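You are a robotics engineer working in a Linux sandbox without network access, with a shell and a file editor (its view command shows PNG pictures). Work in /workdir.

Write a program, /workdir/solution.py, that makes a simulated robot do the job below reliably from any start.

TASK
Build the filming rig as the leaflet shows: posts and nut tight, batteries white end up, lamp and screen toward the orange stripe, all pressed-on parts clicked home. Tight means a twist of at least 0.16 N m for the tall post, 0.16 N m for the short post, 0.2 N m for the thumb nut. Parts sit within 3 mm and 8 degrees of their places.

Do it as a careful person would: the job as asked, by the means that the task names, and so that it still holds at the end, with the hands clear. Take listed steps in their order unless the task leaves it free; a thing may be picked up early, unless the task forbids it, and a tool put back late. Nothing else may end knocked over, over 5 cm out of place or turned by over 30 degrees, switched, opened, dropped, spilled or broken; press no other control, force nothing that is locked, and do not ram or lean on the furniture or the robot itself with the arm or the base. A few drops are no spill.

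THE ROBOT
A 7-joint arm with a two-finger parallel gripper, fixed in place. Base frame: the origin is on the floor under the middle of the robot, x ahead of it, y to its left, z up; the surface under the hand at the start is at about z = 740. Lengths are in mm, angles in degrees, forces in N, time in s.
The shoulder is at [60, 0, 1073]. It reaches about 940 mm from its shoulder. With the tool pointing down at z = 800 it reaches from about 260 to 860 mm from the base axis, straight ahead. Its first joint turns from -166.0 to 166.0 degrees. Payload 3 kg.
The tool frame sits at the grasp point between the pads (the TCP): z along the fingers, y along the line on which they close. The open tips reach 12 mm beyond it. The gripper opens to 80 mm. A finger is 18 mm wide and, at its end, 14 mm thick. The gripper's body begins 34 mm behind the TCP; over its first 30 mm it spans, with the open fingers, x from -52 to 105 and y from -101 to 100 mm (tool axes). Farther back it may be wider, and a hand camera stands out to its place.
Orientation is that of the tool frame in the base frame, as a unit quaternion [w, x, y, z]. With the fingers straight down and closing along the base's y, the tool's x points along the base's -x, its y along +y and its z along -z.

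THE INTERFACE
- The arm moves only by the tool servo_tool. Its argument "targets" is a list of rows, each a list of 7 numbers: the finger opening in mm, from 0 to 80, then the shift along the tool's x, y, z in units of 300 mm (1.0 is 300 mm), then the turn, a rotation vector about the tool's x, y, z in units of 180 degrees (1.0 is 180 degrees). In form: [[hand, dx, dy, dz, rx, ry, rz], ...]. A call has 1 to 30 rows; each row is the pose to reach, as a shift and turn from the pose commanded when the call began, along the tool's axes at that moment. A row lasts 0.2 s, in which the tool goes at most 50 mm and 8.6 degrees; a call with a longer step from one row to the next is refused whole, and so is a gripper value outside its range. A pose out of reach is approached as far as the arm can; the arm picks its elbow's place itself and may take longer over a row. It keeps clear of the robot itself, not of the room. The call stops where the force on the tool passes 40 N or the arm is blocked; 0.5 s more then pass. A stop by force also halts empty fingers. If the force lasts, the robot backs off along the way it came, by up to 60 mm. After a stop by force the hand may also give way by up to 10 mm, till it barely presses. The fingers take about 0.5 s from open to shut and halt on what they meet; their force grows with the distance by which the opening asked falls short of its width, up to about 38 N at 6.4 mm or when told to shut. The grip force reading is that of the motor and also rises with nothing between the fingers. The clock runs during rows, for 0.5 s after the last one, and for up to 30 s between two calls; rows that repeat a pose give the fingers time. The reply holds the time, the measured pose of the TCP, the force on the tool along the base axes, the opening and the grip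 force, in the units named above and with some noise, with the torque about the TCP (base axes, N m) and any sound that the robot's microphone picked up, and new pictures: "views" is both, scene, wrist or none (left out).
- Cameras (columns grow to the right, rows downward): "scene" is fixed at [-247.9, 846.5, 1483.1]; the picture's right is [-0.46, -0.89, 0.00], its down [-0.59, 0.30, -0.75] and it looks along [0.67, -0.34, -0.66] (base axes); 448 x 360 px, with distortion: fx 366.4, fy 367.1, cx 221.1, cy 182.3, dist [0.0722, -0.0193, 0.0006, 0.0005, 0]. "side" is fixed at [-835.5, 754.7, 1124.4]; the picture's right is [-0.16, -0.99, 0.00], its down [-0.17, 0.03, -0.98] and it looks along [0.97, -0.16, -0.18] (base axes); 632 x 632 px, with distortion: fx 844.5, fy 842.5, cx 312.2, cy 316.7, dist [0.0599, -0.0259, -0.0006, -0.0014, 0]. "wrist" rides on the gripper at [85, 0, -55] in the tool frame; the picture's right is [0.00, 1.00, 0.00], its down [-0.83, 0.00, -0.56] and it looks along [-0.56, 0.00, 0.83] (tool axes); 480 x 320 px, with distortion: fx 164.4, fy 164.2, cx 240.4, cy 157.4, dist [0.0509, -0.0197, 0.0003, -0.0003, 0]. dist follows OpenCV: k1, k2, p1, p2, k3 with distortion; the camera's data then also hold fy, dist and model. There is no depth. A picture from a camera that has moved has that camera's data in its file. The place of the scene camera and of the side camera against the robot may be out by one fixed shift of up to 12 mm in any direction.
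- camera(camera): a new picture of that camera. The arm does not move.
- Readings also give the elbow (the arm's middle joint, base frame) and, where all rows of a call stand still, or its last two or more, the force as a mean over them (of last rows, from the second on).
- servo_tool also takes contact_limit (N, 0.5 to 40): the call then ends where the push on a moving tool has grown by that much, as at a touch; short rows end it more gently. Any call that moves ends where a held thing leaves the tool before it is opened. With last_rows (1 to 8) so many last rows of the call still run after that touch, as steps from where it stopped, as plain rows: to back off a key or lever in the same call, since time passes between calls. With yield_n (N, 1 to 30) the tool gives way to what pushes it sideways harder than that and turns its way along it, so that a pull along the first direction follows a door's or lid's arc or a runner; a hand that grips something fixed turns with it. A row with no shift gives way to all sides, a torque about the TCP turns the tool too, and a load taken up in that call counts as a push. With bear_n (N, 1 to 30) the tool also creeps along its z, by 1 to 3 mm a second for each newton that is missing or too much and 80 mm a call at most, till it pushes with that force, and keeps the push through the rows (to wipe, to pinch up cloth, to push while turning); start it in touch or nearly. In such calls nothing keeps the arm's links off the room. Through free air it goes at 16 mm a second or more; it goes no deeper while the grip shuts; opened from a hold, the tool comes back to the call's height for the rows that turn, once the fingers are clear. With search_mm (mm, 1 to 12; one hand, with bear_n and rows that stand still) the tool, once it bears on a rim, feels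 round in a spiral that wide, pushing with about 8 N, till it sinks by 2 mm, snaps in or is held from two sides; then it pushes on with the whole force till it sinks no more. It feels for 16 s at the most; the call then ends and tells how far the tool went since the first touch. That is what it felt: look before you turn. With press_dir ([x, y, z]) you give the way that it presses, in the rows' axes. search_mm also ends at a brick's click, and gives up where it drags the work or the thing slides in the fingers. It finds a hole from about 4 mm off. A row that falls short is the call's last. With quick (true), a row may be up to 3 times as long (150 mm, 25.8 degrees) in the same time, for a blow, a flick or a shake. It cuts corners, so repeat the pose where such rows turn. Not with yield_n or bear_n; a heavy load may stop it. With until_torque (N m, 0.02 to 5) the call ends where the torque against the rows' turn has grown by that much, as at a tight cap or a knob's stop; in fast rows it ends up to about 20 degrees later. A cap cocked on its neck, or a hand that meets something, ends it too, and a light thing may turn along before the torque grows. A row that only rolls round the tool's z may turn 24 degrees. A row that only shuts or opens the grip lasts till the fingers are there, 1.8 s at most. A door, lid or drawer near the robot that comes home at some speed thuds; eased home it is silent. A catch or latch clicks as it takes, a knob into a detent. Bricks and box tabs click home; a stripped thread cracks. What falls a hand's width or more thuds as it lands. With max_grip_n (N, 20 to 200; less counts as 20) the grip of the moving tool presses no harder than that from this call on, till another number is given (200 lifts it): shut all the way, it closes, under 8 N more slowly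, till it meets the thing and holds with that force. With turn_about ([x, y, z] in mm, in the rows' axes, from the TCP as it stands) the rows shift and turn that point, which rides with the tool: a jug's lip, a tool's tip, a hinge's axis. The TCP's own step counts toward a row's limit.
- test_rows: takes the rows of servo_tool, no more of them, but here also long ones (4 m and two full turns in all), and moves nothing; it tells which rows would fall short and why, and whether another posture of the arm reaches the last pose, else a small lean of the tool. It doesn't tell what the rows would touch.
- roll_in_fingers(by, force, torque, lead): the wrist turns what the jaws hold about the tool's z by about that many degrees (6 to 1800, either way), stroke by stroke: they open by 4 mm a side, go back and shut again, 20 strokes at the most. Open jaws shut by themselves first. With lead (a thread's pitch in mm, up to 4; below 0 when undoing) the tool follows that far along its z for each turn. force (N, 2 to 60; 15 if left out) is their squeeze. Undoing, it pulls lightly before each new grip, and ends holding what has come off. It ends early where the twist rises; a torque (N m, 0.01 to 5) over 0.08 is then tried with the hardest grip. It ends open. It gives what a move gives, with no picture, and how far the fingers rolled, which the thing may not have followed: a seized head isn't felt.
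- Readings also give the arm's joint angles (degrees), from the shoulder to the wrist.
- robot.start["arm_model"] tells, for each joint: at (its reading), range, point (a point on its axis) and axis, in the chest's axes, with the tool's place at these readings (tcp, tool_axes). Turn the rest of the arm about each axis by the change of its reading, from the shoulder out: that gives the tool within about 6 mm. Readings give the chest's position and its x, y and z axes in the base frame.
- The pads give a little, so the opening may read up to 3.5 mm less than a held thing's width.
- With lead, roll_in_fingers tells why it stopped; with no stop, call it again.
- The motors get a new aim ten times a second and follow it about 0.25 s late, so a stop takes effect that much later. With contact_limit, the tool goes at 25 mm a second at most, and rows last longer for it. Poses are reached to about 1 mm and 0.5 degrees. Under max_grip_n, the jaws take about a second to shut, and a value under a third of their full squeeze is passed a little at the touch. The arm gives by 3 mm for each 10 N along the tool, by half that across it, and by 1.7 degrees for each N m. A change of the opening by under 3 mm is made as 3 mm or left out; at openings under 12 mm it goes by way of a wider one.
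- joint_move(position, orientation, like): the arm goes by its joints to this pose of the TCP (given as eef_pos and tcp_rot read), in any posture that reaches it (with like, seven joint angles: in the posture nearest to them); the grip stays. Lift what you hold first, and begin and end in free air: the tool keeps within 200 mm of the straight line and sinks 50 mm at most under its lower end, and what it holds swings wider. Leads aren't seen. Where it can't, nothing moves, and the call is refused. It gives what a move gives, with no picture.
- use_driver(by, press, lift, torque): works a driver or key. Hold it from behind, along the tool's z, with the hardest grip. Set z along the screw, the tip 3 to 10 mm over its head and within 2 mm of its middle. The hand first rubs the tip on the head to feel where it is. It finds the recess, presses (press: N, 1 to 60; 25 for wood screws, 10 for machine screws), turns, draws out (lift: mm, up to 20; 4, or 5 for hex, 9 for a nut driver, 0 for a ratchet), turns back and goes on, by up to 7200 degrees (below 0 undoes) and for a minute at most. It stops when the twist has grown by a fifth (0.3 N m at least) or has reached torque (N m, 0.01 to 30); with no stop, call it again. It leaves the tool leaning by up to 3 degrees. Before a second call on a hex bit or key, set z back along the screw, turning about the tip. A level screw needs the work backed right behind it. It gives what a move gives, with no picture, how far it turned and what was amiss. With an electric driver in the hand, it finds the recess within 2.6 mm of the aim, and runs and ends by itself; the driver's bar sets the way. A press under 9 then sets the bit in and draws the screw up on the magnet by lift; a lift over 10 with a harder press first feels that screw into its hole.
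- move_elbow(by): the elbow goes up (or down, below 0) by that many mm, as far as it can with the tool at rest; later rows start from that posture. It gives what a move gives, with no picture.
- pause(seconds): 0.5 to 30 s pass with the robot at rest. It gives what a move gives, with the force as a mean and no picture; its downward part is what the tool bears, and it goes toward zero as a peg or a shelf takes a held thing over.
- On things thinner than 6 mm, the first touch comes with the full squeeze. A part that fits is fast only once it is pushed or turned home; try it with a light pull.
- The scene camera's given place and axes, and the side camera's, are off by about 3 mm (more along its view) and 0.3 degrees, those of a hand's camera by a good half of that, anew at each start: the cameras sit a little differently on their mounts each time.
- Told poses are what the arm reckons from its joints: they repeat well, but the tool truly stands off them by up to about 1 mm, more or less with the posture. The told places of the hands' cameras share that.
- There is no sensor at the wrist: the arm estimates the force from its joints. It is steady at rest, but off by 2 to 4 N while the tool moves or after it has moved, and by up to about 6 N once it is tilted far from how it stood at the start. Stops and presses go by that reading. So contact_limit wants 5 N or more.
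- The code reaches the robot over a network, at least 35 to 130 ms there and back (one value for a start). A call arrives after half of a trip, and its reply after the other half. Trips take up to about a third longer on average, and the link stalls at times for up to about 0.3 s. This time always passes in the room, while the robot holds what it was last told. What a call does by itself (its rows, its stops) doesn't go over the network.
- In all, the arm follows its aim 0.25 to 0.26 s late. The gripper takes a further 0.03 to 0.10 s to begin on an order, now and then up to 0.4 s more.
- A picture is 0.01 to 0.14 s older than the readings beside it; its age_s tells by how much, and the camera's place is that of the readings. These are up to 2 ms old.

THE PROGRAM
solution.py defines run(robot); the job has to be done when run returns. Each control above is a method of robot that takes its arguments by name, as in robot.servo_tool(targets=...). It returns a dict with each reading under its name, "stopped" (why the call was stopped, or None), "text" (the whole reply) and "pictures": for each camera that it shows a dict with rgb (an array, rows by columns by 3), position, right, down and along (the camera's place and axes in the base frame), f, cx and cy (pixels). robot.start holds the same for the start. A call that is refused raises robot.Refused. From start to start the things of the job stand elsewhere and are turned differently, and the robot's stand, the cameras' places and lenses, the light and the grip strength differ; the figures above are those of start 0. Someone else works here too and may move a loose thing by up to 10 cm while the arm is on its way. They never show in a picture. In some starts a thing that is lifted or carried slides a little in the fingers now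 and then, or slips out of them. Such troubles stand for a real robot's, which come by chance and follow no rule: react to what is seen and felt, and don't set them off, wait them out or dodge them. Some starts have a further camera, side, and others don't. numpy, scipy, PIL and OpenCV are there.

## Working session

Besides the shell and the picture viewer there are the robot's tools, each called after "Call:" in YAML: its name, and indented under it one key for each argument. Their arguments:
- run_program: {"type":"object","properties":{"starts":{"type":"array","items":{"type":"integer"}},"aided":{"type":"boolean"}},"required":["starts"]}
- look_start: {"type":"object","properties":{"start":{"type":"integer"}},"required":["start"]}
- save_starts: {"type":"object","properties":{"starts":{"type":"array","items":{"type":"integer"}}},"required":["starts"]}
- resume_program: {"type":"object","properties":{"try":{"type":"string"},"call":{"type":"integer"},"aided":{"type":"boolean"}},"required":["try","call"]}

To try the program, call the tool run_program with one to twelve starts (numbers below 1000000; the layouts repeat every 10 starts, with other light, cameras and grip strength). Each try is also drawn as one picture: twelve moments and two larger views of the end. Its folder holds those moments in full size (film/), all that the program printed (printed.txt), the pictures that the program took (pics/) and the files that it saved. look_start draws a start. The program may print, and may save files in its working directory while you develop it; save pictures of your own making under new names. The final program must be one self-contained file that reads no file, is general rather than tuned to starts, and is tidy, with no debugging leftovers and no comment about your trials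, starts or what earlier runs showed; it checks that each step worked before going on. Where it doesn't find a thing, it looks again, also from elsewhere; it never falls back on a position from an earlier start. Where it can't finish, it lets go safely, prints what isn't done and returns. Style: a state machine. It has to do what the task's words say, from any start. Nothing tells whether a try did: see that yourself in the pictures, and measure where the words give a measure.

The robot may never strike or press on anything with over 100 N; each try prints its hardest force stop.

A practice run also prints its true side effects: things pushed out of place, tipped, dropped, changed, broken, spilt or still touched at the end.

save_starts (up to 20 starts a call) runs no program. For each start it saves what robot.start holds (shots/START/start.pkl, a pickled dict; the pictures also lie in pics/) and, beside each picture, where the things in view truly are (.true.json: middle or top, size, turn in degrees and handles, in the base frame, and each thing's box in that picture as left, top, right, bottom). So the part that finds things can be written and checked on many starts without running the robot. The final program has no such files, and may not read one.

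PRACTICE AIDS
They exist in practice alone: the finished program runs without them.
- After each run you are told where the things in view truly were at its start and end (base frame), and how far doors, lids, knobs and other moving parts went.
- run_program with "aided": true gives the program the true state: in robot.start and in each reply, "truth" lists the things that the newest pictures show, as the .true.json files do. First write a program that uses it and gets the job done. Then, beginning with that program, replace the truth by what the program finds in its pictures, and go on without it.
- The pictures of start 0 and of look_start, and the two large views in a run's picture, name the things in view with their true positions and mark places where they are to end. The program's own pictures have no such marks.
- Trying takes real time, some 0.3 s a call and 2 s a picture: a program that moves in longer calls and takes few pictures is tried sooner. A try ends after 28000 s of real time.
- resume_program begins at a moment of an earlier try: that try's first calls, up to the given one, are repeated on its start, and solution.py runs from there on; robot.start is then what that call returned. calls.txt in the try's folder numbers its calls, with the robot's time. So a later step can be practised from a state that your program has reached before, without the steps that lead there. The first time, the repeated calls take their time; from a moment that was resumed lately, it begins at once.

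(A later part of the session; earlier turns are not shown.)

```bash
cd /workdir; cat dev/crop.py; cat src/g_finder.py
```

```text
# raw crops round the truth of a part: python3 dev/crop.py name run:call[,call] ...
exec(open('/workdir/dev/st.py').read())
n=sys.argv[1]; rows=[]
for a in sys.argv[2:]:
    run,cs=a.split(':'); ims=[]
    for c in [k for k in (int(f[-8:-4]) for f in sorted(glob.glob('runs/'+run+'/v*.pkl'))) if k<=int(cs)][-4:]:
        S,r,v,P=load('runs/'+run,c); t=[t for t in r['truth'] if NAMES.get(t['name'],t['name'])==n.replace('left ','').replace('right ','')]
        m=np.array(t[0]['centre']) if t else apply(P[n],SHAPES[n].middle); s=2.5; w=int(os.environ.get('W',75))
        u=v.project(m[None])[0][0]; x,y=int(np.clip(u[0]-w,0,480-2*w)*s),int(np.clip(u[1]-w,0,320-2*w)*s)
        ims.append(draw(v,[],s)[y:y+int(2*w*s),x:x+int(2*w*s)])
    rows.append(np.hstack(ims))
cv2.imwrite('pics/a.png',np.vstack(rows))


# ---------------------------------------------------------------- finding things

CONVINCING, FAINT = 0.23, 0.13  # the evidence needed for a thing at a new place, and at its known place
YAW_STEPS = {"plate": 4, "leaflet": 6, "block": 10, "lamp": 10, "cradle": 10}


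class Finder:
    """Keeps the bench's places true with the cameras."""

    def __init__(self, arm, bench, pilot):
        self.arm, self.bench, self.pilot = arm, bench, pilot
        self.mount = np.eye(4)
        self.needed = dict.fromkeys(STEPS, CONVINCING)  # for a fallen part; less after each search in vain
        self.cast = colour_cast(arm.reading["pictures"]["wrist"]["rgb"])
        scene = View(arm.reading, self.mount, colour_cast(arm.reading["pictures"]["scene"]["rgb"]), camera="scene")
        self.tint = scene.tint
        bench.note(scene)
        self.bearing = self._bearing_of_job(scene)

    def _bearing_of_job(self, scene):
        """The way from the shoulder to the orange and wooden things that the fixed camera sees."""
        cells = self.bench.cells + Z * (self.bench.table + 10)
        pixels, visible = scene.project(cells)
        visible &= (depth_in(self.bench.rim, cells) > 0) & (np.linalg.norm(cells - self.arm.shoulder, axis=1) < 1050)
        weights = scene.at(scene.colours["orange"], pixels[visible]) + 1e-4
        return self.arm.bearing(np.average(cells[visible], axis=0, weights=weights))

    def look(self):
        reading = {**self.arm.reading, **self.arm.robot.camera(camera="wrist")}
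        view = View(reading, self.mount, self.cast, self.tint)
        saw(reading, view)  #dev
        if not self.pilot.load:
            self.bench.note(view)
        return view

    def look_from(self, tools):
        views = []
        for tool in tools:
            if self.pilot.route(tool, 80):
                with contextlib.suppress(OutOfReach):
                    self.pilot.travel(tool, 80)
                views.append(self.look())
        return views

    def stations(self, radius, height, sides, roll=0):
        """Poses on an arc round the shoulder, as far as they are free."""
        tools = [tool_at((*(self.arm.shoulder + direction(self.bearing + side) * radius)[:2], self.bench.table + height),
                         self.bearing + side + roll) for side in sides]
        return [tool for tool in tools if self.pilot.clearance([tool], 80) > 20]

    def overview(self, turned=0):
        return (self.look_from(self.stations(400, 340, (turned - 20, turned, turned + 20)))
                + self.look_from(self.stations(520, 340, (turned - 12, turned + 12)))
                + self.look_from(self.stations(560, 250, np.arange(30, -31, -15) + turned)))

    def far_views(self, turned=0):
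        return (self.look_from(self.stations(750, 250, np.array((-30, -15, 0, 15)) + turned, 80))
                + self.look_from(self.stations(750, 250, np.array((15, 30)) + turned, -80)))

    def survey(self):
        """Finds all things, and the camera's true mount from how the pictures agree on them."""
        views = [self.look()]
        for tool in self.stations(520, 340, (0, -10, 10, -20, 20))[:1]:
            self.arm.fly(self.arm.sweep(self.arm.aim, tool))
        for turned in (0, 40, -40):
            views = views[-10:] + self.overview(turned)
            self.search(("plate", "leaflet"), views)
            if "plate" in self.bench.places and "leaflet" in self.bench.places:
                break
        else:
            raise Trouble("the plate and the leaflet were not found")
        plate = self.bench.places["plate"]
        self.bearing = self.arm.bearing(plate[:3, 3])
        views += self.far_views()
        round_plate = [tool_at(apply(plate, spot), self.bearing + roll, lean) for spot, roll, lean in (
            ((70, -40, 190), -70, 10), ((60, -60, 165), 0, 15), ((-60, -70, 165), -20, 25), ((-80, -40, 190), 40, 0),
            ((0, -50, 180), 95, 10), ((0, -20, 210), 165, 0))]
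        close = self.look_from([self.arm.within_reach(tool) for tool in round_plate if self.pilot.clearance([tool], 80) > 20])
        self.calibrate(["plate"], close, views)
        self.search(LOOSE, views + close)
        self.calibrate([name for name in LOOSE if name in self.bench.places and name != "leaflet"], views + close)

    def calibrate(self, names, views, others=()):
        before = self.bench.places[names[0]][2, 3]
        self.mount, places = calibrate(views, self.bench.things(names), self.bench.others(names))
        rise = places[0][2, 3] - before
        self.bench.table += rise
        for name in [name for name in self.bench.places if name not in self.bench.bases]:
            motion = places[names.index(name)] @ inverse(self.bench.places[name]) if name in names else pose(Z * rise)
            self.bench.move(name, motion)
        for view in others:
            view.mount = self.mount
        log("mount", self.mount[:3, 3].round(2), "table %.2f" % self.bench.table)  #dev

    def search(self, names, views, middle=None, radius=620):
        """Searches the pictures for those of the things that are missing, within radius of middle."""
        bench = self.bench
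        if middle is None:
            middle = self.arm.shoulder + direction(self.bearing) * 680
        views = [view.knowing(bench.others([])) for view in views]
        volume = Volume(views, bench.others(["leaflet"]), middle - radius, middle + radius, bench.table,
                        lambda cells: bench.is_open(cells) & (np.hypot(*(cells - middle)[:, :2].T) < radius))
        for name in [name for name in names if name in bench.missing]:
            yaws = [0] if name in ROUND else range(0, 360, YAW_STEPS.get(name, 15))
            places = volume.likely_places(SHAPES[name], LEANING if name == "leaflet" else np.eye(4), yaws)
            places = (place for place in itertools.islice(places, 150) if self.has_room(name, place, 12))
            judged = []
            while len(judged) in (0, 12, 24) and all(evidence < 1.7 * CONVINCING for evidence, _ in judged):
                judged += [self.judge(name, place, views) for place in itertools.islice(places, 12)] or [(0, np.eye(4))]
            evidence, place = max(judged, key=lambda pair: pair[0])
            if 0 < evidence < 2 * CONVINCING:
                nudged = [self.judge(name, shifted(place, 5 * direction(side)), views) for side in range(0, 360, 90)]
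                evidence, place = max([(evidence, place), *nudged], key=lambda pair: pair[0])
            log("search", name, "%.2f:" % evidence + " ".join("%.2f" % e for e, _ in judged), off(name, place))  #dev
            if evidence > CONVINCING:
                bench.regain(name, place)

    def judge(self, name, place, views, tipping=0):
        """Fits a missing thing near place; gives the evidence for it and the fitted place."""
        things = [(SHAPES[member], place @ inside) for member, inside in self.bench.missing[name].items()]
        views = sorted(views, key=lambda view: distance(view.camera, place))[:6]
        freedom = (15, 15, tipping / 2, tipping, tipping, 0 if name in ROUND and abs(place[2, 2]) > 0.9 else 15)
        pivot = pose(apply(place, SHAPES[name].middle))
        fit = fit_things(things, views, pivot, freedom, self.bench.others([]), (7, 5, 3, 2, 1.5))
        return fit.evidence * self.has_room(name, fit.motion @ place, 4), fit.motion @ place

    def best_lie(self, name, views, middle, radius):
        """The evidence, place and base of the pose near middle that best explains the pictures of a fallen part."""
        bench, shape = self.bench, SHAPES[name]
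        if len(views) < 2:
            return 0, np.eye(4), None
        views = [view.knowing(bench.others([])) for view in views]
        offsets = np.array(list(itertools.product(np.arange(-radius, radius + 1, 4.5), repeat=2)))
        spots = bench.surface(middle + np.c_[offsets, np.zeros(len(offsets))][np.hypot(*offsets.T) <= radius])
        spots = spots[bench.is_open(spots)]
        found = [(0, np.eye(4), None)]
        for rest, tipping in itertools.product(rests(name), (0, 10)):
            top = apply(rest, shape.middles[0])[2] + np.abs(rest[2, :3]) @ shape.halves[0]
            taken = spots[sum(view.table_share(spots + top * Z) > 0.7 for view in views) < len(views) - 1]
            lies = [upright(yaw=yaw) @ lie for lie in (leanings(name, rest) if tipping else [rest])
                    for yaw in ((0,) if name in ROUND and abs(lie[2, 2]) > 0.99 else range(0, 360, 12))]
            places = itertools.islice(likely_lies(shape, lies, taken, views), 40) if len(taken) else ()
            places = (place for place in places if self.has_room(name, place, 8) and (not tipping or bench.touches(name, place, 10)))
            for evidence, place in (self.judge(name, place, views, tipping) for place in itertools.islice(places, 4)):
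                found.append((evidence * (1 if not tipping else 0.95 * bench.touches(name, place, 3)), place, None))
        for base, home in bench.holders(name):
            if np.hypot(*(home[:3, 3] - middle)[:2]) < radius + 30:
                fit = self.fit_in_holder(name, home, base, views, bench.others([]), 30)
                found.append((1.1 * fit.evidence, fit.motion @ home, base))
        found = [(evidence * np.mean([view.isolation(shape, place) for view in views]), place, base)
                 for evidence, place, base in found]
        log("lie", name, len(spots), "(%d %d r%d)" % (*middle[:2], radius), " ".join("%.2f" % e for e, _, _ in found[1:]), lie_off(name, *max(found, key=lambda option: option[0])))  #dev
        return max(found, key=lambda option: option[0])

    def examine(self, name, place, earlier=0):
        """Finds from near by just how a part lies that is about at place; tells whether it is there.

        earlier is the evidence that other pictures have given for that place.
        """
        bench, shape = self.bench, SHAPES[name]
        for _ in range(3):
            middle = apply(place, shape.middle)
            bench.put(name, place)
            views = self.look_from(self.pilot.viewpoints(middle, shape.radius + 70, 4, [name]))
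            bench.mislay(name, middle)
            evidence, place, base = self.best_lie(name, views, middle, 25 + shape.radius / 2)
            if evidence > FAINT and np.linalg.norm(apply(place, shape.middle) - middle) < 5:
                evidence = max(evidence, (evidence + earlier) / 2)
            if evidence < FAINT or np.linalg.norm(apply(place, shape.middle) - middle) < 20:
                break
        if evidence > self.needed[name]:
            bench.regain(name, place)
            bench.put(name, place, base)
        return name in bench.places

    def seek(self, name, start):
        """Goes over the table, outward from start, until it finds a part that may lie in any way."""
        bench = self.bench
        tiles = start + np.array([(x + y % 2 / 2, y * 0.87, 0) for x in range(-6, 7) for y in range(-6, 7)]) * 210
        tiles = [tile for tile in tiles if bench.is_open(tile + 50 * np.array([X, -X, Y, -Y])).any()]
        for tile in sorted(tiles, key=lambda tile: np.linalg.norm(tile - start))[:14]:
            views = self.look_from(self.pilot.viewpoints(bench.surface(tile[None])[0] + 20 * Z, 190, 4))
            evidence, place, _ = self.best_lie(name, views, tile, 135)
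            if evidence > FAINT and self.examine(name, place, evidence):
                return
        self.needed[name] = max(self.needed[name] - 0.04, FAINT)
        bench.mislay(name, start + np.r_[np.random.default_rng().uniform(-60, 60, 2), 0])

    def has_room(self, name, place, overlap):
        """Whether the thing could stand there, given how far it may seem to overlap with others."""
        points = apply(place, SHAPES[name].cloud[::3])
        return points[:, 2].min() > self.bench.table - overlap and all(
            shape.gap(apply(inverse(other), points)).min() > -min(overlap, 0.7 * shape.halves.min(1).max())
            for shape, other in self.bench.others(["leaflet"]) if shape.radius > 0.55 * SHAPES[name].radius)

    @staticmethod
    def fit_in_holder(name, place, base, views, blockers, play=0):
        """Fits a part that may stick above its seat, or lean and slide by play in its slot in the block."""
        starts, freedom = [(0, 0, z, 0, 0, 0) for z in (0, 6, 12)], (1.5, 1.5, 4, 2, 2, 0 if name in ROUND else 3)
        if name in IN_SLOTS and base == "block":
            starts = [(x, 0, 0, tilt, 0, 0) for x in range(-play, play + 1, 6) for tilt in (0, -2, 2, -4, 4, -6, 6)]
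            freedom = (3, 0.5, 0, 1, 0, 0.5)
        return best_fit([(SHAPES[name], place)], views, place, freedom, blockers, starts)

    def refit(self, name, views, slack=5.0):
        """Corrects the place of a thing and of all that it carries; tells whether the pictures show it there."""
        bench, group, place = self.bench, self.bench.group(name), self.bench.places[name]
        blockers = bench.others(group)
        if self.pilot.load:
            blockers.append((SHAPES[self.pilot.load[0]], views[-1].tool @ self.pilot.load[1]))
        if name in IN_SLOTS and name in bench.bases:
            fit = self.fit_in_holder(name, place, bench.bases[name], views, blockers, 6 * int(slack // 6))
        else:
            freedom = (slack, slack, 0, 0, 0, 0 if name in ROUND and abs(place[2, 2]) > 0.9 else slack)
            starts = [UNMOVED, (0, 0, 0, 0, 0, 180)] if name == "clamp" and bench.stands(name) else [UNMOVED]
            fit = max((best_fit(bench.things(group), views, upright(*place[:3, 3]), freedom, blockers, starts, reaches)
                       for reaches in ((2, 2, 1.5), (4, 3, 2, 1.5), (8, 5, 3, 2, 1.5))[:3 if slack > 4 else 2]),
                      key=lambda fit: fit.evidence)
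        log("refit", name, told(fit, bench.places[name]), off(name, fit.motion @ bench.places[name]))  #dev
        if fit.evidence > FAINT:
            bench.move(name, fit.motion)
        return fit.evidence > FAINT

    def views_of(self, name, count=2):
        shape, place = SHAPES[name], self.bench.places[name]
        target = apply(place, (*shape.middle[:2], 0.8 * shape.high[2]))
        return self.look_from(self.pilot.viewpoints(target, shape.radius, count, self.bench.group(name)))

    def locate(self, name):
        """Looks at a thing on the table from two sides, and farther round if it is not where it was."""
        views, last = self.views_of(name), self.bench.places[name][:3, 3]
        if not self.refit(name, views):
            self.bench.lose(name)
            views += self.look_from(self.pilot.viewpoints(last + 30 * Z, 200, 3))
            self.search([name], views, last, 170 + SHAPES[name].radius)
        if name in self.bench.missing and name in STEPS:
            self.bench.mislay(name, last)

    def hunt(self):
        """Looks for what is missing: near where it was last seen, then over the whole table."""
        bench, turned = self.bench, np.random.default_rng().uniform(-8, 8)
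        for name, spot in list(bench.last_seen.items()):
            self.seek(name, spot)
        if bench.missing:
            self.search(LOOSE, self.overview(turned) + self.far_views(turned))
        for name in [name for name in bench.missing if name in STEPS and name not in bench.last_seen]:
            self.seek(name, self.arm.shoulder + direction(self.bearing) * 680)

    def vanished(self, view):
        """The things on the table at whose places the picture shows bare table."""
        bench, gone = self.bench, []
        for name in [name for name in bench.places if name not in bench.bases and name != "leaflet"]:
            group, place = bench.group(name), bench.places[name]
            if distance(place, view.camera) < 400 and view.project(place[None, :3, 3], border=15)[1][0]:
                bare = colour_match(bench.things(group), [view], bench.others(group), "table")
                bare > 0.3 and log("bare", name, "%.2f" % bare, off(name, bench.places[name]))  #dev
                gone += [name] if bare > 0.6 else []
        return gone

    def follow_slide(self, view):
        """Corrects the held part's pose if the picture shows that it has slid in the fingers."""
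        name, held = self.pilot.load
        shape, place, down = SHAPES[name], view.tool @ held, -view.tool[2, :3] * (1, 0, 1)
        fit = best_fit([(shape, place)], [view], view.tool, (1, 0.7, 2, 0.3, 0.5, 0.3), (),
                       [(*down * drop, 0, 0, 0) for drop in range(0, 25, 2)])
        unmoved = best_fit([(shape, place)], [view], view.tool, (1, 0.7, 0.5, 0.3, 0.5, 0.3), (), [UNMOVED])
        log("held", name, told(fit, place, view.tool), "s0 %.2f c0 %.2f" % (unmoved.support, unmoved.colour), "w%.1f" % self.arm.width, off(name, place), off(name, fit.motion @ place))  #dev
        if fit.seen > 35 and fit.support > max(0.33, unmoved.support + 0.17) and distance(fit.motion @ place, place) > 1.5:
            log("SLID", name, off(name, fit.motion @ place))  #dev
            self.pilot.load = name, inverse(view.tool) @ fit.motion @ place
```

```bash
cd /workdir; cat src/c_vision.py; cat src/d_search.py
```

```text
# ---------------------------------------------------------------- fitting shapes to pictures

UNMOVED = (0, 0, 0, 0, 0, 0)
TABLE_HEIGHT = 740.0

# For each colour: its hue, its saturation, its brightness against the table's, and how far any grey passes for it.
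COLOURS = {"dark": (None, None, (-1, 0.62), 0.45), "grey": (None, (0.03, 1), (0.62, 1.55), 0.3),
           "white": (None, (-1, 0.08), (0.7, 9), 0.3), "steel": (None, None, (0.6, 9), 0.3),
           "paper": (None, (-1, 0.1), (0.55, 9), 0.6), "red": ((-30, 9), (0.42, 2), None, 0),
           "orange": ((12, 30), (0.45, 2), (0.55, 9), 0), "wood": ((5, 31), (0.22, 0.64), (-1, 1.25), 0),
           "amber": ((27, 38), (0.5, 2), None, 0), "gold": ((37, 68), (0.28, 2), None, 0),
           "green": ((100, 148), (0.3, 2), None, 0), "teal": ((150, 198), (0.3, 2), None, 0)}


def within(values, span, softness):
    """How far each value lies in the span, from 0 to 1."""
    if span is None:
        return 1.0
    return np.clip(np.minimum(values - span[0], span[1] - values) / softness + 0.5, 0, 1)


def slants(runs):
    """Which of eight directions each run in a picture is nearest to."""
    return np.rint(np.arctan2(runs[:, 1], runs[:, 0]) * 8 / np.pi).astype(int) % 8


def gripper_shape(opening):
    half = opening / 2
    fingers = [box(width, sorted((side * (half + inner), side * (half + outer))), height)
               for side in (1, -1) for width, inner, outer, height in ((22, -2, 16, (-10, 14)), (24, 3, 26, (-36, -10)))]
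    return Shape(*fingers, box(42, 206, (-110, -33)), spacing=200)


def quaternion_matrix(wxyz):
    return Rotation.from_quat(np.roll(wxyz, -1)).as_matrix()


def tool_pose(reading):
    return pose(reading["eef_pos"], quaternion_matrix(reading["tcp_rot"]))


def colour_cast(rgb):
    """The colour that the pale things in a picture have, of unit brightness."""
    pixels = cv2.GaussianBlur(np.asarray(rgb, np.float32) / 255, (0, 0), 1).reshape(-1, 3)
    pixels, cast = pixels[(pixels.max(1) > 0.35) & (pixels.max(1) < 0.95)], np.ones(3, np.float32)
    for limit in (0.2, 0.15, 0.1):
        pale = pixels[(pixels / cast).min(1) > (1 - limit) * (pixels / cast).max(1)]
        cast = np.median(pale / pale.mean(1, keepdims=True), axis=0) if len(pale) > 500 else cast
    return cast


class View:
    """A picture with its camera.

    mount corrects the camera's told place and cast its colours; tint is the table's hue and saturation.
    """

    def __init__(self, reading, mount, cast, tint=None, camera="wrist"):
        picture = reading["pictures"][camera]
        axes = np.array([picture["right"], picture["down"], picture["along"]], float).T
        self.told = pose(picture["position"], Rotation.from_matrix(axes).as_matrix())
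        self.mount = mount
        self.tool = tool_pose(reading)
        self.lens = np.array([[picture["f"], 0, picture["cx"]], [0, picture.get("fy", picture["f"]), picture["cy"]],
                              [0, 0, 1]])
        self.distortion = np.array(picture.get("dist", np.zeros(5)), float)
        self.light = cv2.GaussianBlur((np.asarray(picture["rgb"], np.float32) / 255 / cast) ** 2, (0, 0), 0.7)
        self.height, self.width = self.light.shape[:2]
        self.blockers = [(gripper_shape(reading["width"]), self.tool)]
        self.tint = tint or self._main_tint()
        self.known = self.known_edges = None

    def _main_tint(self):
        hue, saturation, _ = cv2.split(cv2.cvtColor(np.sqrt(self.light), cv2.COLOR_RGB2HSV))
        counts, steps = np.histogram(hue, 36, (0, 360), weights=saturation * (saturation > 0.25))
        chosen = (np.abs(wrap(hue - steps[counts.argmax()] - 5)) < 15) & (saturation > 0.25)
        return float(np.median(hue[chosen])), float(np.median(saturation[chosen]))

    @cached_property
    def colours(self):
        """For the table and for each colour, how well each pixel fits it."""
        hue, saturation, value = cv2.split(cv2.cvtColor(np.sqrt(self.light), cv2.COLOR_RGB2HSV))
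        tinted = within(wrap(hue - self.tint[0]), (-20, 20), 10)
        table = tinted * within(saturation / self.tint[1], (0.7, 9), 0.25)
        value /= np.median(value[table > 0.5]) if (table > 0.5).sum() > 500 else 0.6
        table *= within(value, (0.45, 9), 0.15)
        grey = np.maximum(within(saturation, (-1, 0.24), 0.1), tinted) * (1 - table)
        fits = {"table": table, "any": 1 - table}
        for name, (hues, saturations, values, leniency) in COLOURS.items():
            fit = within(saturation, saturations, 0.06) * within(value, values, 0.2)
            fits[name] = fit * within(wrap(hue - 120) + 120, hues, 6) if hues else grey * np.maximum(fit, leniency)
        return {name: fit.astype(np.float16) for name, fit in fits.items()}

    @cached_property
    def ridges(self):
        """For each of eight directions, how clear an edge of that direction runs near each pixel."""
        grey = np.sqrt(self.light) * 255
        gradient = np.stack([cv2.Sobel(grey, -1, *order) / 8 for order in ((1, 0), (0, 1))], axis=-1)
        slopes = [np.linalg.norm(gradient @ np.float32(direction(22.5 * k)[:2]), axis=2) for k in range(8)]
        clarities = [np.clip((slopes[k - 4] - 1.7 * slopes[k] - 1.5) / 5, 0, 1) for k in range(8)]
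        return np.array([cv2.GaussianBlur(cv2.dilate(clarity, np.ones((3, 3))), (0, 0), 1) for clarity in clarities])

    @cached_property
    def open_pixels(self):
        """1 where the gripper does not hide the room."""
        columns, rows = np.meshgrid(np.arange(1.5, self.width, 4), np.arange(1.5, self.height, 4))
        (shape, place), = self.blockers
        rays = self.rays(np.c_[columns.ravel(), rows.ravel()]) @ place[:3, :3]
        free = np.isinf(shape.hits(apply(inverse(place), self.camera[:3, 3]), rays).min(1))
        return cv2.resize(free.reshape(rows.shape).astype(np.float32), (self.width, self.height)).astype(np.float16)

    @property
    def camera(self):
        return self.told @ self.mount

    def pixels(self, seen):
        """The pixels of points given in the camera's frame."""
        x, y = np.clip(seen[:, :2] / np.maximum(seen[:, 2:], 1), -2, 2).T
        k1, k2, p1, p2, k3 = self.distortion
        r = x * x + y * y
        scale = 1 + r * (k1 + r * (k2 + r * k3))
        bent = np.c_[x * scale + 2 * p1 * x * y + p2 * (r + 2 * x * x), y * scale + p1 * (r + 2 * y * y) + 2 * p2 * x * y]
        return bent * np.diag(self.lens)[:2] + self.lens[:2, 2]

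    def project(self, points, blockers=(), border=5):
        """The pixels of points in the base frame, and which of them are in sight."""
        camera = self.camera
        seen = apply(inverse(camera), points)
        pixels = self.pixels(seen)
        visible = (seen[:, 2] > 20) & (np.hypot(seen[:, 0], seen[:, 1]) < 1.7 * seen[:, 2])
        visible &= np.all((pixels > border) & (pixels < (self.width - 1 - border, self.height - 1 - border)), axis=1)
        visible[visible] = self.at(self.open_pixels, pixels[visible]) > 0.8
        for shape, place in blockers:
            toward = apply(place, shape.middle) - camera[:3, 3]
            aside = np.linalg.norm(np.cross(unit(points - camera[:3, 3]), toward), axis=1)
            doubtful = visible & (aside < shape.radius)
            if doubtful.any():
                back = inverse(place)
                visible[doubtful] = ~shape.hides(apply(back, camera[:3, 3]), apply(back, points[doubtful]))
        return pixels, visible

    def cover(self, things):
        """1 at the pixels that these things take up."""
        mask = np.zeros((self.height, self.width), np.uint8)
        for shape, place in things:
            seen = apply(inverse(self.camera) @ place, shape.cloud)
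            if (seen[:, 2] > 20).sum() > 2:
                cv2.fillConvexPoly(mask, cv2.convexHull(self.pixels(seen[seen[:, 2] > 20]).astype(np.int32)), 1)
        return mask

    def knowing(self, things):
        """The same view, in which what these things account for is no evidence of anything else."""
        known = np.array([60 * self.cover(thing for thing in things if thing[0] is SHAPES["leaflet"])] * 8)
        for shape, place, others in each_with_others(things, ()):
            points, tangents, clear = shape.outline(apply(inverse(place), self.camera[:3, 3]))
            clear &= self.project(apply(place, points), others)[1]
            ends = [self.pixels(apply(inverse(self.camera) @ place, (points + side * tangents)[clear])) for side in (-4, 4)]
            for slant, image in enumerate(known):
                alike = np.abs(wrap(slants(ends[1] - ends[0]) - slant, 8)) <= 1
                cv2.polylines(image, np.rint(np.stack(ends, 1)[alike]).astype(np.int32), False, 90, 2)
        view = copy.copy(self)
        view.known, view.known_edges = self.cover(things), known
        return view

    def novelty(self, pixels, runs):
        """How much edges at these pixels and along these runs tell of things that are not known."""
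        if self.known is None:
            return 1.0
        return 1 - self.known_edges[slants(runs), *np.rint(pixels).astype(int).T[::-1]] / 100

    def isolation(self, shape, place):
        """The share of the pixels just round a thing that show the table or known things."""
        inner, outer = (cv2.dilate(self.cover([(shape, place)]), np.ones((size, size))) for size in (5, 13))
        ring = (outer > inner) & (self.open_pixels > 0.8)
        return float(np.maximum(self.colours["table"], self.known)[ring].mean(dtype=float)) if ring.any() else 1.0

    def table_share(self, points):
        """How much the picture looks like bare table toward each point."""
        pixels, visible = self.project(points)
        return visible * self.at(self.colours["table"], pixels * visible[:, None])

    def rays(self, pixels):
        flat = cv2.undistortPoints(np.asarray(pixels, float).reshape(-1, 1, 2), self.lens, self.distortion)
        return unit(np.c_[flat.reshape(-1, 2), np.ones(len(flat))] @ self.camera[:3, :3].T)

    @staticmethod
    def at(image, pixels):
        return image[(pixels[:, 1] + 0.5).astype(int), (pixels[:, 0] + 0.5).astype(int)].astype(np.float32)

    def sample(self, image, pixels, method=cv2.INTER_LINEAR):
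        """The image's values at a two-dimensional array of pixels."""
        pixels = pixels.astype(np.float32)
        return cv2.remap(image, pixels[..., 0], pixels[..., 1], method, borderMode=cv2.BORDER_REPLICATE)

    def likeness(self, shape, lie, spots):
        """How well the picture shows the edges and the colours of a shape with the pose lie, shifted to each spot."""
        eye, random = apply(inverse(lie), self.camera[:3, 3] - spots.mean(0)), np.random.default_rng(0)

        def pixels_of(points):
            pixels = self.pixels(apply(inverse(self.camera), np.concatenate(apply(lie, points) + spots[:, None])))
            return np.clip(pixels, 0, (self.width - 1, self.height - 1))

        points, tangents, clear = shape.outline(eye)
        chosen = random.permutation(np.flatnonzero(clear))[:40]
        starts, ends = pixels_of(points[chosen]), pixels_of(points[chosen] + tangents[chosen])
        edges = self.ridges[slants(ends - starts), *np.rint(starts).astype(int).T[::-1]] * self.novelty(starts, ends - starts)
        points, colours = shape.faces
        clear = ~shape.hides(eye, points, 0.05)
        fits = [self.at(self.colours[colour], pixels_of(random.permutation(points[clear & (colours == colour)])[:10]))
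                for colour in set(colours[clear])]
        return edges.reshape(len(spots), -1).mean(1), np.mean([fit.reshape(len(spots), -1).mean(1) for fit in fits], axis=0)

    def match_edges(self, shape, place, reach, blockers=()):
        """Looks, up to reach pixels to each side, for the picture's edge at each visible edge point.

        Gives the points, how the edge moves with each (pixels per mm), the offsets found and their weights.
        """
        camera = self.camera
        points, tangents, clear = shape.outline(apply(inverse(place), camera[:3, 3]))
        points, tangents = apply(place, points[clear]), tangents[clear] @ place[:3, :3].T
        pixels, visible = self.project(points, blockers)
        if visible.sum() < 3:
            return np.zeros((0, 3)), np.zeros((0, 3)), np.zeros(0), np.zeros((0, 2))
        points, tangents, pixels = points[visible], tangents[visible], pixels[visible]
        back = inverse(camera)
        slopes = np.stack([self.pixels(apply(back, points + 0.1 * axis)) - pixels for axis in (X, Y, Z)], 2) * 10
        along = np.einsum("nij,nj->ni", slopes, tangents)
        density = np.clip(np.linalg.norm(along, axis=1) * shape.spacing / 2, 0, 1)
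        along = unit(along)
        across = along[:, ::-1] * (-1, 1)
        steps = np.arange(-reach - 1, reach + 1.01, 0.5)
        line = pixels[:, None] + across[:, None] * steps[:, None]
        profile = np.mean([self.sample(self.light, line + along[:, None] * k, cv2.INTER_CUBIC) for k in (-1, 0, 1)], 0)
        slope = np.linalg.norm(profile[:, 2:] - profile[:, :-2], axis=2)
        contrast = np.linalg.norm(np.sqrt(np.abs(profile[:, 2:])) - np.sqrt(np.abs(profile[:, :-2])), axis=2) * 255
        peaks = (slope[:, 1:-1] >= slope[:, :-2]) & (slope[:, 1:-1] > slope[:, 2:])
        merit = peaks * np.sqrt(contrast[:, 1:-1]) * np.exp(-(steps[2:-2] / reach) ** 2)
        rows, best = np.arange(len(points)), merit.argmax(1) + 1
        before, top, after = (slope[rows, best + k] for k in (-1, 0, 1))
        offsets = steps[best + 1] + 0.25 * np.clip((before - after) / np.minimum(before - 2 * top + after, -1e-9), -1, 1)
        strength = (merit.max(1) > 0) * np.clip((contrast[rows, best] - 4) / 10, 0, 1) * self.novelty(pixels, along)
        return points, np.einsum("ni,nij->nj", across, slopes), offsets, np.c_[strength * density, density]


def twist_slopes(points, slopes, frame):
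    """How far the edges move for a small shift and turn of their points in frame."""
    slopes, points = slopes @ frame[:3, :3], apply(inverse(frame), points)
    return np.c_[slopes, np.radians(np.cross(points, slopes))]


def robust_solve(slopes, offsets, weights, freedom, start, scale):
    """Least squares that ignores outliers, with a prior of width freedom about -start."""
    prior = np.diag(1 / np.maximum(freedom, 1e-5) ** 2)
    step = np.zeros(len(freedom))
    for round_ in range(6):
        trusted = weights / (1 + ((offsets - slopes @ step) / (scale * (3 if round_ == 0 else 1))) ** 2)
        normal = slopes.T @ (slopes * trusted[:, None]) + prior
        step = np.linalg.solve(normal, slopes.T @ (trusted * offsets) - prior @ start)
    return step


@dataclass
class Fit:
    motion: np.ndarray  # takes the assumed places to the fitted ones
    support: float  # the share of the visible edges that the pictures confirm
    seen: float  # how many edge points were in sight
    colour: float  # how well the faces show their colours

    @property
    def evidence(self):
        return self.support * self.colour * min(self.seen / 15, 1)


def each_with_others(things, blockers):
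    return [(shape, place, [*blockers, *things[:k], *things[k + 1:]]) for k, (shape, place) in enumerate(things)]


def fit_things(things, views, frame, freedom, blockers=(), reaches=(5, 3, 2, 1.5)):
    """Moves things, a list of (shape, place), as one body until their edges lie on those of the pictures.

    freedom is how far they may be off in the shifts and turns of frame.
    """
    total, freedom = np.zeros(6), np.array(freedom, float)
    for reach in reaches:
        moved = frame @ twist(total)
        standing = [(shape, moved @ inverse(frame) @ place) for shape, place in things]
        matches = [view.match_edges(shape, place, reach, others)
                   for view in views for shape, place, others in each_with_others(standing, blockers)]
        points, slopes, offsets, weights = (np.concatenate(column) for column in zip(*matches))
        if not weights[:, 1].any():
            return Fit(np.eye(4), 0, 0, 0)
        slopes = twist_slopes(points, slopes, pose(moved[:3, 3], frame[:3, :3]))
        step = robust_solve(slopes, offsets, weights[:, 0], freedom, total, 0.3 * reach)
        total += step
    confirmed, seen = weights[np.abs(offsets - slopes @ step) < 0.8, 0].sum(), weights[:, 1].sum()
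    return Fit(frame @ twist(total) @ inverse(frame), confirmed / seen, seen, colour_match(standing, views, blockers))


def best_fit(things, views, frame, freedom, blockers, starts, reaches=(3, 2, 1.5)):
    """The best of the fits that begin at these shifts and turns of frame."""
    fits = []
    for start in starts:
        motion = frame @ twist(np.array(start, float)) @ inverse(frame)
        fit = fit_things([(shape, motion @ place) for shape, place in things], views, motion @ frame, freedom, blockers, reaches)
        fits.append(replace(fit, motion=fit.motion @ motion))
    return max(fits, key=lambda fit: fit.evidence)


def colour_match(things, views, blockers=(), colour=None):
    """How well the pictures show the things' own colours, or the given one, on their faces; from 0 to 1."""
    found = {}
    for view, (shape, place, others) in itertools.product(views, each_with_others(things, blockers)):
        points, colours = shape.faces
        pixels, visible = view.project(apply(place, points), others)
        visible[visible] = ~shape.hides(apply(inverse(place), view.camera[:3, 3]), points[visible], 0.05)
        for own in set(colours[visible]) - {"any"}:
            found.setdefault(own, []).extend(view.at(view.colours[colour or own], pixels[visible & (colours == own)]))
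    weights = np.sqrt([len(fits) for fits in found.values()])
    return float(np.average([np.mean(fits) for fits in found.values()], weights=weights)) if found else 0.0


def calibrate(views, things, blockers=()):
    """Finds the camera's true mount and the table's height along with the places of things that stand on it.

    things is a list of (shape, place). The views get the mount; it is returned with the new places.
    """
    freedom = np.r_[3, 3, 3, 0.25, 0.25, 0.25, 10, np.tile((10, 10, 10), len(things))]
    total, told = np.zeros(len(freedom)), views[0].mount
    for reach in (5, 4, 3, 2, 1.5, 1.5, None):
        mount = told @ twist(total[:6])
        places = [shifted(upright(*place[:3, 3], yaw) @ pose(rotation=place[:3, :3]), (x, y, total[6]))
                  for (_, place), (x, y, yaw) in zip(things, total[7:].reshape(-1, 3))]
        for view in views:
            view.mount = mount
        if reach is None:
            return mount, places
        rows, standing = [], [(shape, place) for (shape, _), place in zip(things, places)]
        for view, (k, (shape, place, others)) in itertools.product(views, enumerate(each_with_others(standing, blockers))):
            points, slopes, offsets, weights = view.match_edges(shape, place, reach, others)
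            own, row = twist_slopes(points, slopes, pose(place[:3, 3])), np.zeros((len(points), len(freedom)))
            row[:, :6], row[:, 6] = -twist_slopes(points, slopes, view.camera), own[:, 2]
            row[:, 7 + 3 * k:10 + 3 * k] = own[:, (0, 1, 5)]
            rows.append((row, offsets, weights[:, 0]))
        total += robust_solve(*(np.concatenate(column) for column in zip(*rows)), freedom, total, 0.3 * reach)


# ---------------------------------------------------------------- searching the table


class Volume:
    """The colours that several pictures show, on average, at the cells of a grid above a part of the table.

    The pixels of known things count as showing no colour.
    """
    STEPS, LAYERS = np.array([4.0, 4.0, 6.0]), 18

    def __init__(self, views, known, low, high, table, wanted):
        self.origin = np.array([low[0], low[1], table])
        self.size = tuple((np.subtract(high, low)[:2] // self.STEPS[:2] + 1).astype(int))
        self.floor = self.origin + np.indices((*self.size, 1)).reshape(3, -1).T * self.STEPS
        self.wanted = wanted(self.floor)
        columns = np.flatnonzero(self.wanted)
        names = list(views[0].colours)
        means = np.zeros((len(names), self.LAYERS, len(self.floor)), np.float16)
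        covers = [view.cover(known) for view in views]
        for layer in range(self.LAYERS):
            cells = self.floor[columns] + Z * (2 + layer * self.STEPS[2])
            sums, weights = np.zeros((len(names), len(cells))), np.full(len(cells), 0.1)
            for view, cover in zip(views, covers):
                pixels, visible = view.project(cells, border=1)
                pixels = pixels[visible]
                weight = np.minimum(250 / np.linalg.norm(cells[visible] - view.camera[:3, 3], axis=1), 1) ** 2
                new = 1 - view.at(cover, pixels)
                sums[:, visible] += np.array([view.at(view.colours[name], pixels) for name in names]) * weight * new
                weights[visible] += weight * (0.3 + 0.7 * new)
            means[:, layer, columns] = sums / weights
        self.colours = dict(zip(names, means.reshape(len(names), self.LAYERS, *self.size)))

    def _add(self, scores, colour, patterns, weight):
        """Adds, for each pattern of offsets and each cell of the floor, the mean of a colour at those offsets."""
        cells = np.rint((patterns - 2 * Z) / self.STEPS).astype(int)
        margin = np.abs(cells[..., :2]).max()
        padded = np.pad(np.float32(self.colours[colour]), ((0, 0), (margin, margin), (margin, margin)))
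        padded *= weight / patterns.shape[1]
        for score, offsets in zip(scores, cells + (margin, margin, 0)):
            for x, y, layer in offsets:
                score += padded[np.clip(layer, 0, self.LAYERS - 1), x:x + self.size[0], y:y + self.size[1]]

    def likely_places(self, shape, rest, yaws):
        """The places on the table where the shape's colours best fill its edges and end at them, best first."""
        rows, colours = shape.edges
        point, outward = rows[:, 0], rows[:, 2] + rows[:, 3]
        inner = apply(rest, point - np.minimum(2.5, shape.halves.min(0)) * outward)
        outer = apply(rest, point + 6 * outward)
        usable = (outer[:, 2] < self.STEPS[2] * (self.LAYERS - 1)) & np.any(rows[:, 2] != rows[:, 3], axis=1)
        shares = {colour: count ** 0.5 for colour, count in Counter(colours[usable]).items() if colour != "any"}
        scores = np.zeros((len(yaws), *self.size), np.float32)
        for (colour, share), (side, sign) in itertools.product(shares.items(), ((inner, 1), (outer, -0.8))):
            chosen = np.random.default_rng(0).permutation(side[usable & (colours == colour)])[:70]
            patterns = np.array([chosen @ turn(Z, yaw).T for yaw in yaws])
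            self._add(scores, colour, patterns, sign * share / sum(shares.values()))
        scores[:, ~self.wanted.reshape(self.size)] = -1
        while scores.max() > 0.03:
            k, x, y = np.unravel_index(scores.argmax(), scores.shape)
            yield upright(*(self.origin + (x, y, 0) * self.STEPS), yaws[k]) @ rest
            alike = np.abs(wrap(np.array(yaws) - yaws[k])) < 50
            scores[alike, max(x - 6, 0):x + 7, max(y - 6, 0):y + 7] = -1


def likely_lies(shape, lies, spots, views):
    """The places at which the pictures show most of the shape's edges, best first.

    Each of the lies is tried with the middle of the shape's body over each of the spots.
    """
    lies = [shifted(lie, -apply(lie, shape.middles[0]) * (1, 1, 0)) for lie in lies]
    edges, colours = np.mean([[view.likeness(shape, lie, spots) for lie in lies] for view in views], axis=0).transpose(1, 0, 2)
    scores = edges * colours
    while scores.max() > 0:
        k, spot = np.unravel_index(scores.argmax(), scores.shape)
        yield shifted(lies[k], spots[spot])
        alike = [np.trace(lie[:3, :3].T @ lies[k][:3, :3]) > 2.6 for lie in lies]
        scores[np.ix_(alike, np.linalg.norm(spots - spots[spot], axis=1) < 15)] = 0
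```

```bash
cd /workdir; export OMP_NUM_THREADS=1 OPENBLAS_NUM_THREADS=1; W=45 python3 dev/crop.py cover 046_start122:290 046_start122:678 046_start122:823; cat dev/st.py; cat dev/hooks.py | head -120
```

```text
# loads a snapshot for offline planning: exec(open('dev/st.py').read()); arm,b,pl,pi,F=state(run,call)
__n=__name__; __name__='x'; exec(open('/workdir/dev/ov.py').read()); exec(open('/workdir/dev/hooks.py').read()); __name__=__n
def log(*a): print(*a)
def state(run,c):
    S=snap('runs/'+run,c+1); b=Bench(S['bench']['shoulder']); vars(b).update(S['bench']); arm=Arm.__new__(Arm); vars(arm).update(S['arm'])
    pl=Planner(arm,b); vars(pl).update(S['planner']); pi=Pilot(arm,b); pi.load=S['pilot']['load']; F=Finder.__new__(Finder); vars(F).update(S['finder'],arm=arm,bench=b,pilot=pi)
    return arm,b,pl,pi,F
def view(run,c,F=None):
    S,r,v,P=load('runs/'+run,c); DEV['truth']=r.get('truth',[]); return v
def costs(c): return {k:round(float(v),1) for k,v in c.items() if v>.5}
# development hooks: logging, truth comparison, state snapshots
import pickle,os,sys,time,glob
NAMES={'rig plate':'plate','phone cradle':'cradle','smartphone':'phone','lamp filter':'filter','thumb nut':'nut','video lamp':'lamp','battery cover':'cover','top clamp':'clamp','microphone holder':'holder','parts block':'block'}
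DEV=dict(truth=[],robot=None,t0=time.time(),last=None)
def ncall(): return DEV['robot']._n-1+DEV.get('offset',0)
def log(*a,quiet=False):
    with open('log.txt','a') as f: print('#%d'%ncall(),*a,file=f)
def saw(reading,view):
    DEV['truth']=reading.get('truth') or []
    pickle.dump(reading,open('v%04d.pkl'%ncall(),'wb'))
def show(P): return '%s yaw %.1f tilt %.1f'%(P[:3,3].round(1),yaw_of(P),tilt_of(P))
def off(name,P):
    key='battery' if 'battery' in name and name!='cover' else name
    c=[t for t in DEV['truth'] if NAMES.get(t['name'],t['name'])==key]
    if not c: return ''
    m=apply(P,SHAPES[name].middle); t=min(c,key=lambda t:np.linalg.norm(m-t['centre']))
    return 'ERR(%.1f %.1f %.1f%s%s)'%(*(m-t['centre']),'' if name in ROUND else ' y%.1f'%wrap(yaw_of(P)-t['yaw'],180),' t%d/%.0f'%(t['tilt'],tilt_of(P)) if t['tilt'] or tilt_of(P)>1 else '')
def told(fit,place,frame=None):
    F=pose(place[:3,3]) if frame is None else frame; D=inverse(F)@fit.motion@F
    return 's%.2f n%d c%.2f d(%.1f %.1f %.1f|%.1f %.1f %.1f)'%(fit.support,fit.seen,fit.colour,*D[:3,3],*Rotation.from_matrix(D[:3,:3]).as_rotvec(degrees=True))
class Halt(BaseException): pass
def report(e):
    import traceback
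    if not isinstance(e,Trouble): log('PRINT CRASH',traceback.format_exc()[-900:].replace('\n',' | '))
def halt(): raise Halt()
def snapshot(b,state):
    d=dict(state=state.name,call=ncall())
    for k in ('arm','bench','pilot','finder','planner',''):
        o=getattr(b,k) if k else b
        d[k]={a:v for a,v in vars(o).items() if a not in('arm','bench','pilot','finder','planner','robot','cells','move','reading')}
    d['move']=b.move and {**vars(b.move),'kind':b.move.kind.name,'grip':vars(b.move.grip)}
    d['tint']=b.finder.tint; d['planner']['failed']=[]; d['time']=b.arm.reading['time']; d['pos']=b.arm.reading['eef_pos']
    pickle.dump(d,open('s%04d_%s.pkl'%(ncall(),state.name),'wb'))
def restore(b,f):
    d=pickle.load(open(f,'rb'))
    for k in ('arm','bench','pilot','finder','planner',''): vars(getattr(b,k) if k else b).update(d[k])
    if b.bench.rim is None: b.bench.rim=b.bench.walls
    m=d['move']; b.move=m and Move(**{**m,'kind':Kind[m['kind']],'grip':Grip(**m['grip'])})
    return State[d['state']]
def entering(b,state):
    snapshot(b,state)
    if state.name in('PLAN','RECOVER','FINISH'): log('==',state.name,b.part,'real %.0fs'%(time.time()-DEV['t0']),'sim %.0f'%b.arm.reading['time'])
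    if state.name=='PLAN' and b.part==DEV.get('until'): halt()
def gym(spec):
    rng=np.random.default_rng(int.from_bytes(os.urandom(4),'little')); names=[n for n in STEPS if (n in spec.split(',') if spec[0]>'9' else rng.random()<float(spec))]
    names=[n for n in names if n!='phone' or 'phone' in spec]; log('GYM',names); travel=Pilot.travel
    def dropping(self,goal,opening=None):
        if not self.load or self.load[0] not in names: return travel(self,goal,opening)
        n=self.load[0]; names.remove(n); arm=self.arm; way=self.route(goal,arm.width); way=[p for a,b in zip([arm.aim,*way],way) for p in line(a,b,45,8.3) if distance(a,b)>.5 or not np.allclose(a,b,atol=.01)]
        k=int(rng.integers(0,max(1,min(len(way)-2,10)))); way=(way+way[-1:]*3)[:k+3]; rel=[inverse(arm.aim)@p for p in way]; w=min(arm.width+14,80)
        rows=[[0 if i<k else w,*(r[:3,3]/300).tolist(),*(Rotation.from_matrix(r[:3,:3]).as_rotvec()/np.pi).tolist()] for i,r in enumerate(rel)]
        arm.call('servo_tool',targets=rows); arm.aim=arm.tool; arm.hold(2,w); arm.hold(1,0); log('DROP',n,'row',k,'foot %.0f'%((arm.tool@self.load[1])[2,3]-self.bench.table),'w',arm.width)
        raise Trouble('dropped on purpose')
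    Pilot.travel=dropping
def dev_run(robot,resume=None,until=None,drops=None):
    DEV.update(robot=robot,until=until)
    if drops: gym(drops)
    global print
    import builtins
    def print(*a,**k):
        builtins.print(*a,**k)
        if 'file' not in k: log('PRINT',*a)
    try:
        if resume:
            Finder.__init__=lambda s,a,b,p:vars(s).update(arm=a,bench=b,pilot=p)
            b=Builder(robot); st=restore(b,resume); DEV['offset']=pickle.load(open(resume,'rb'))['call']+1; b.run(st)
        else: Builder(robot).run()
    except Halt: print('halted')
def lie_off(name,e,P,base): return '=> %.2f up(%.2f %.2f %.2f) at(%.0f %.0f %.0f) %s %s'%(e,*P[2,:3],*apply(P,SHAPES[name].middle),base or '',off(name,P))
```

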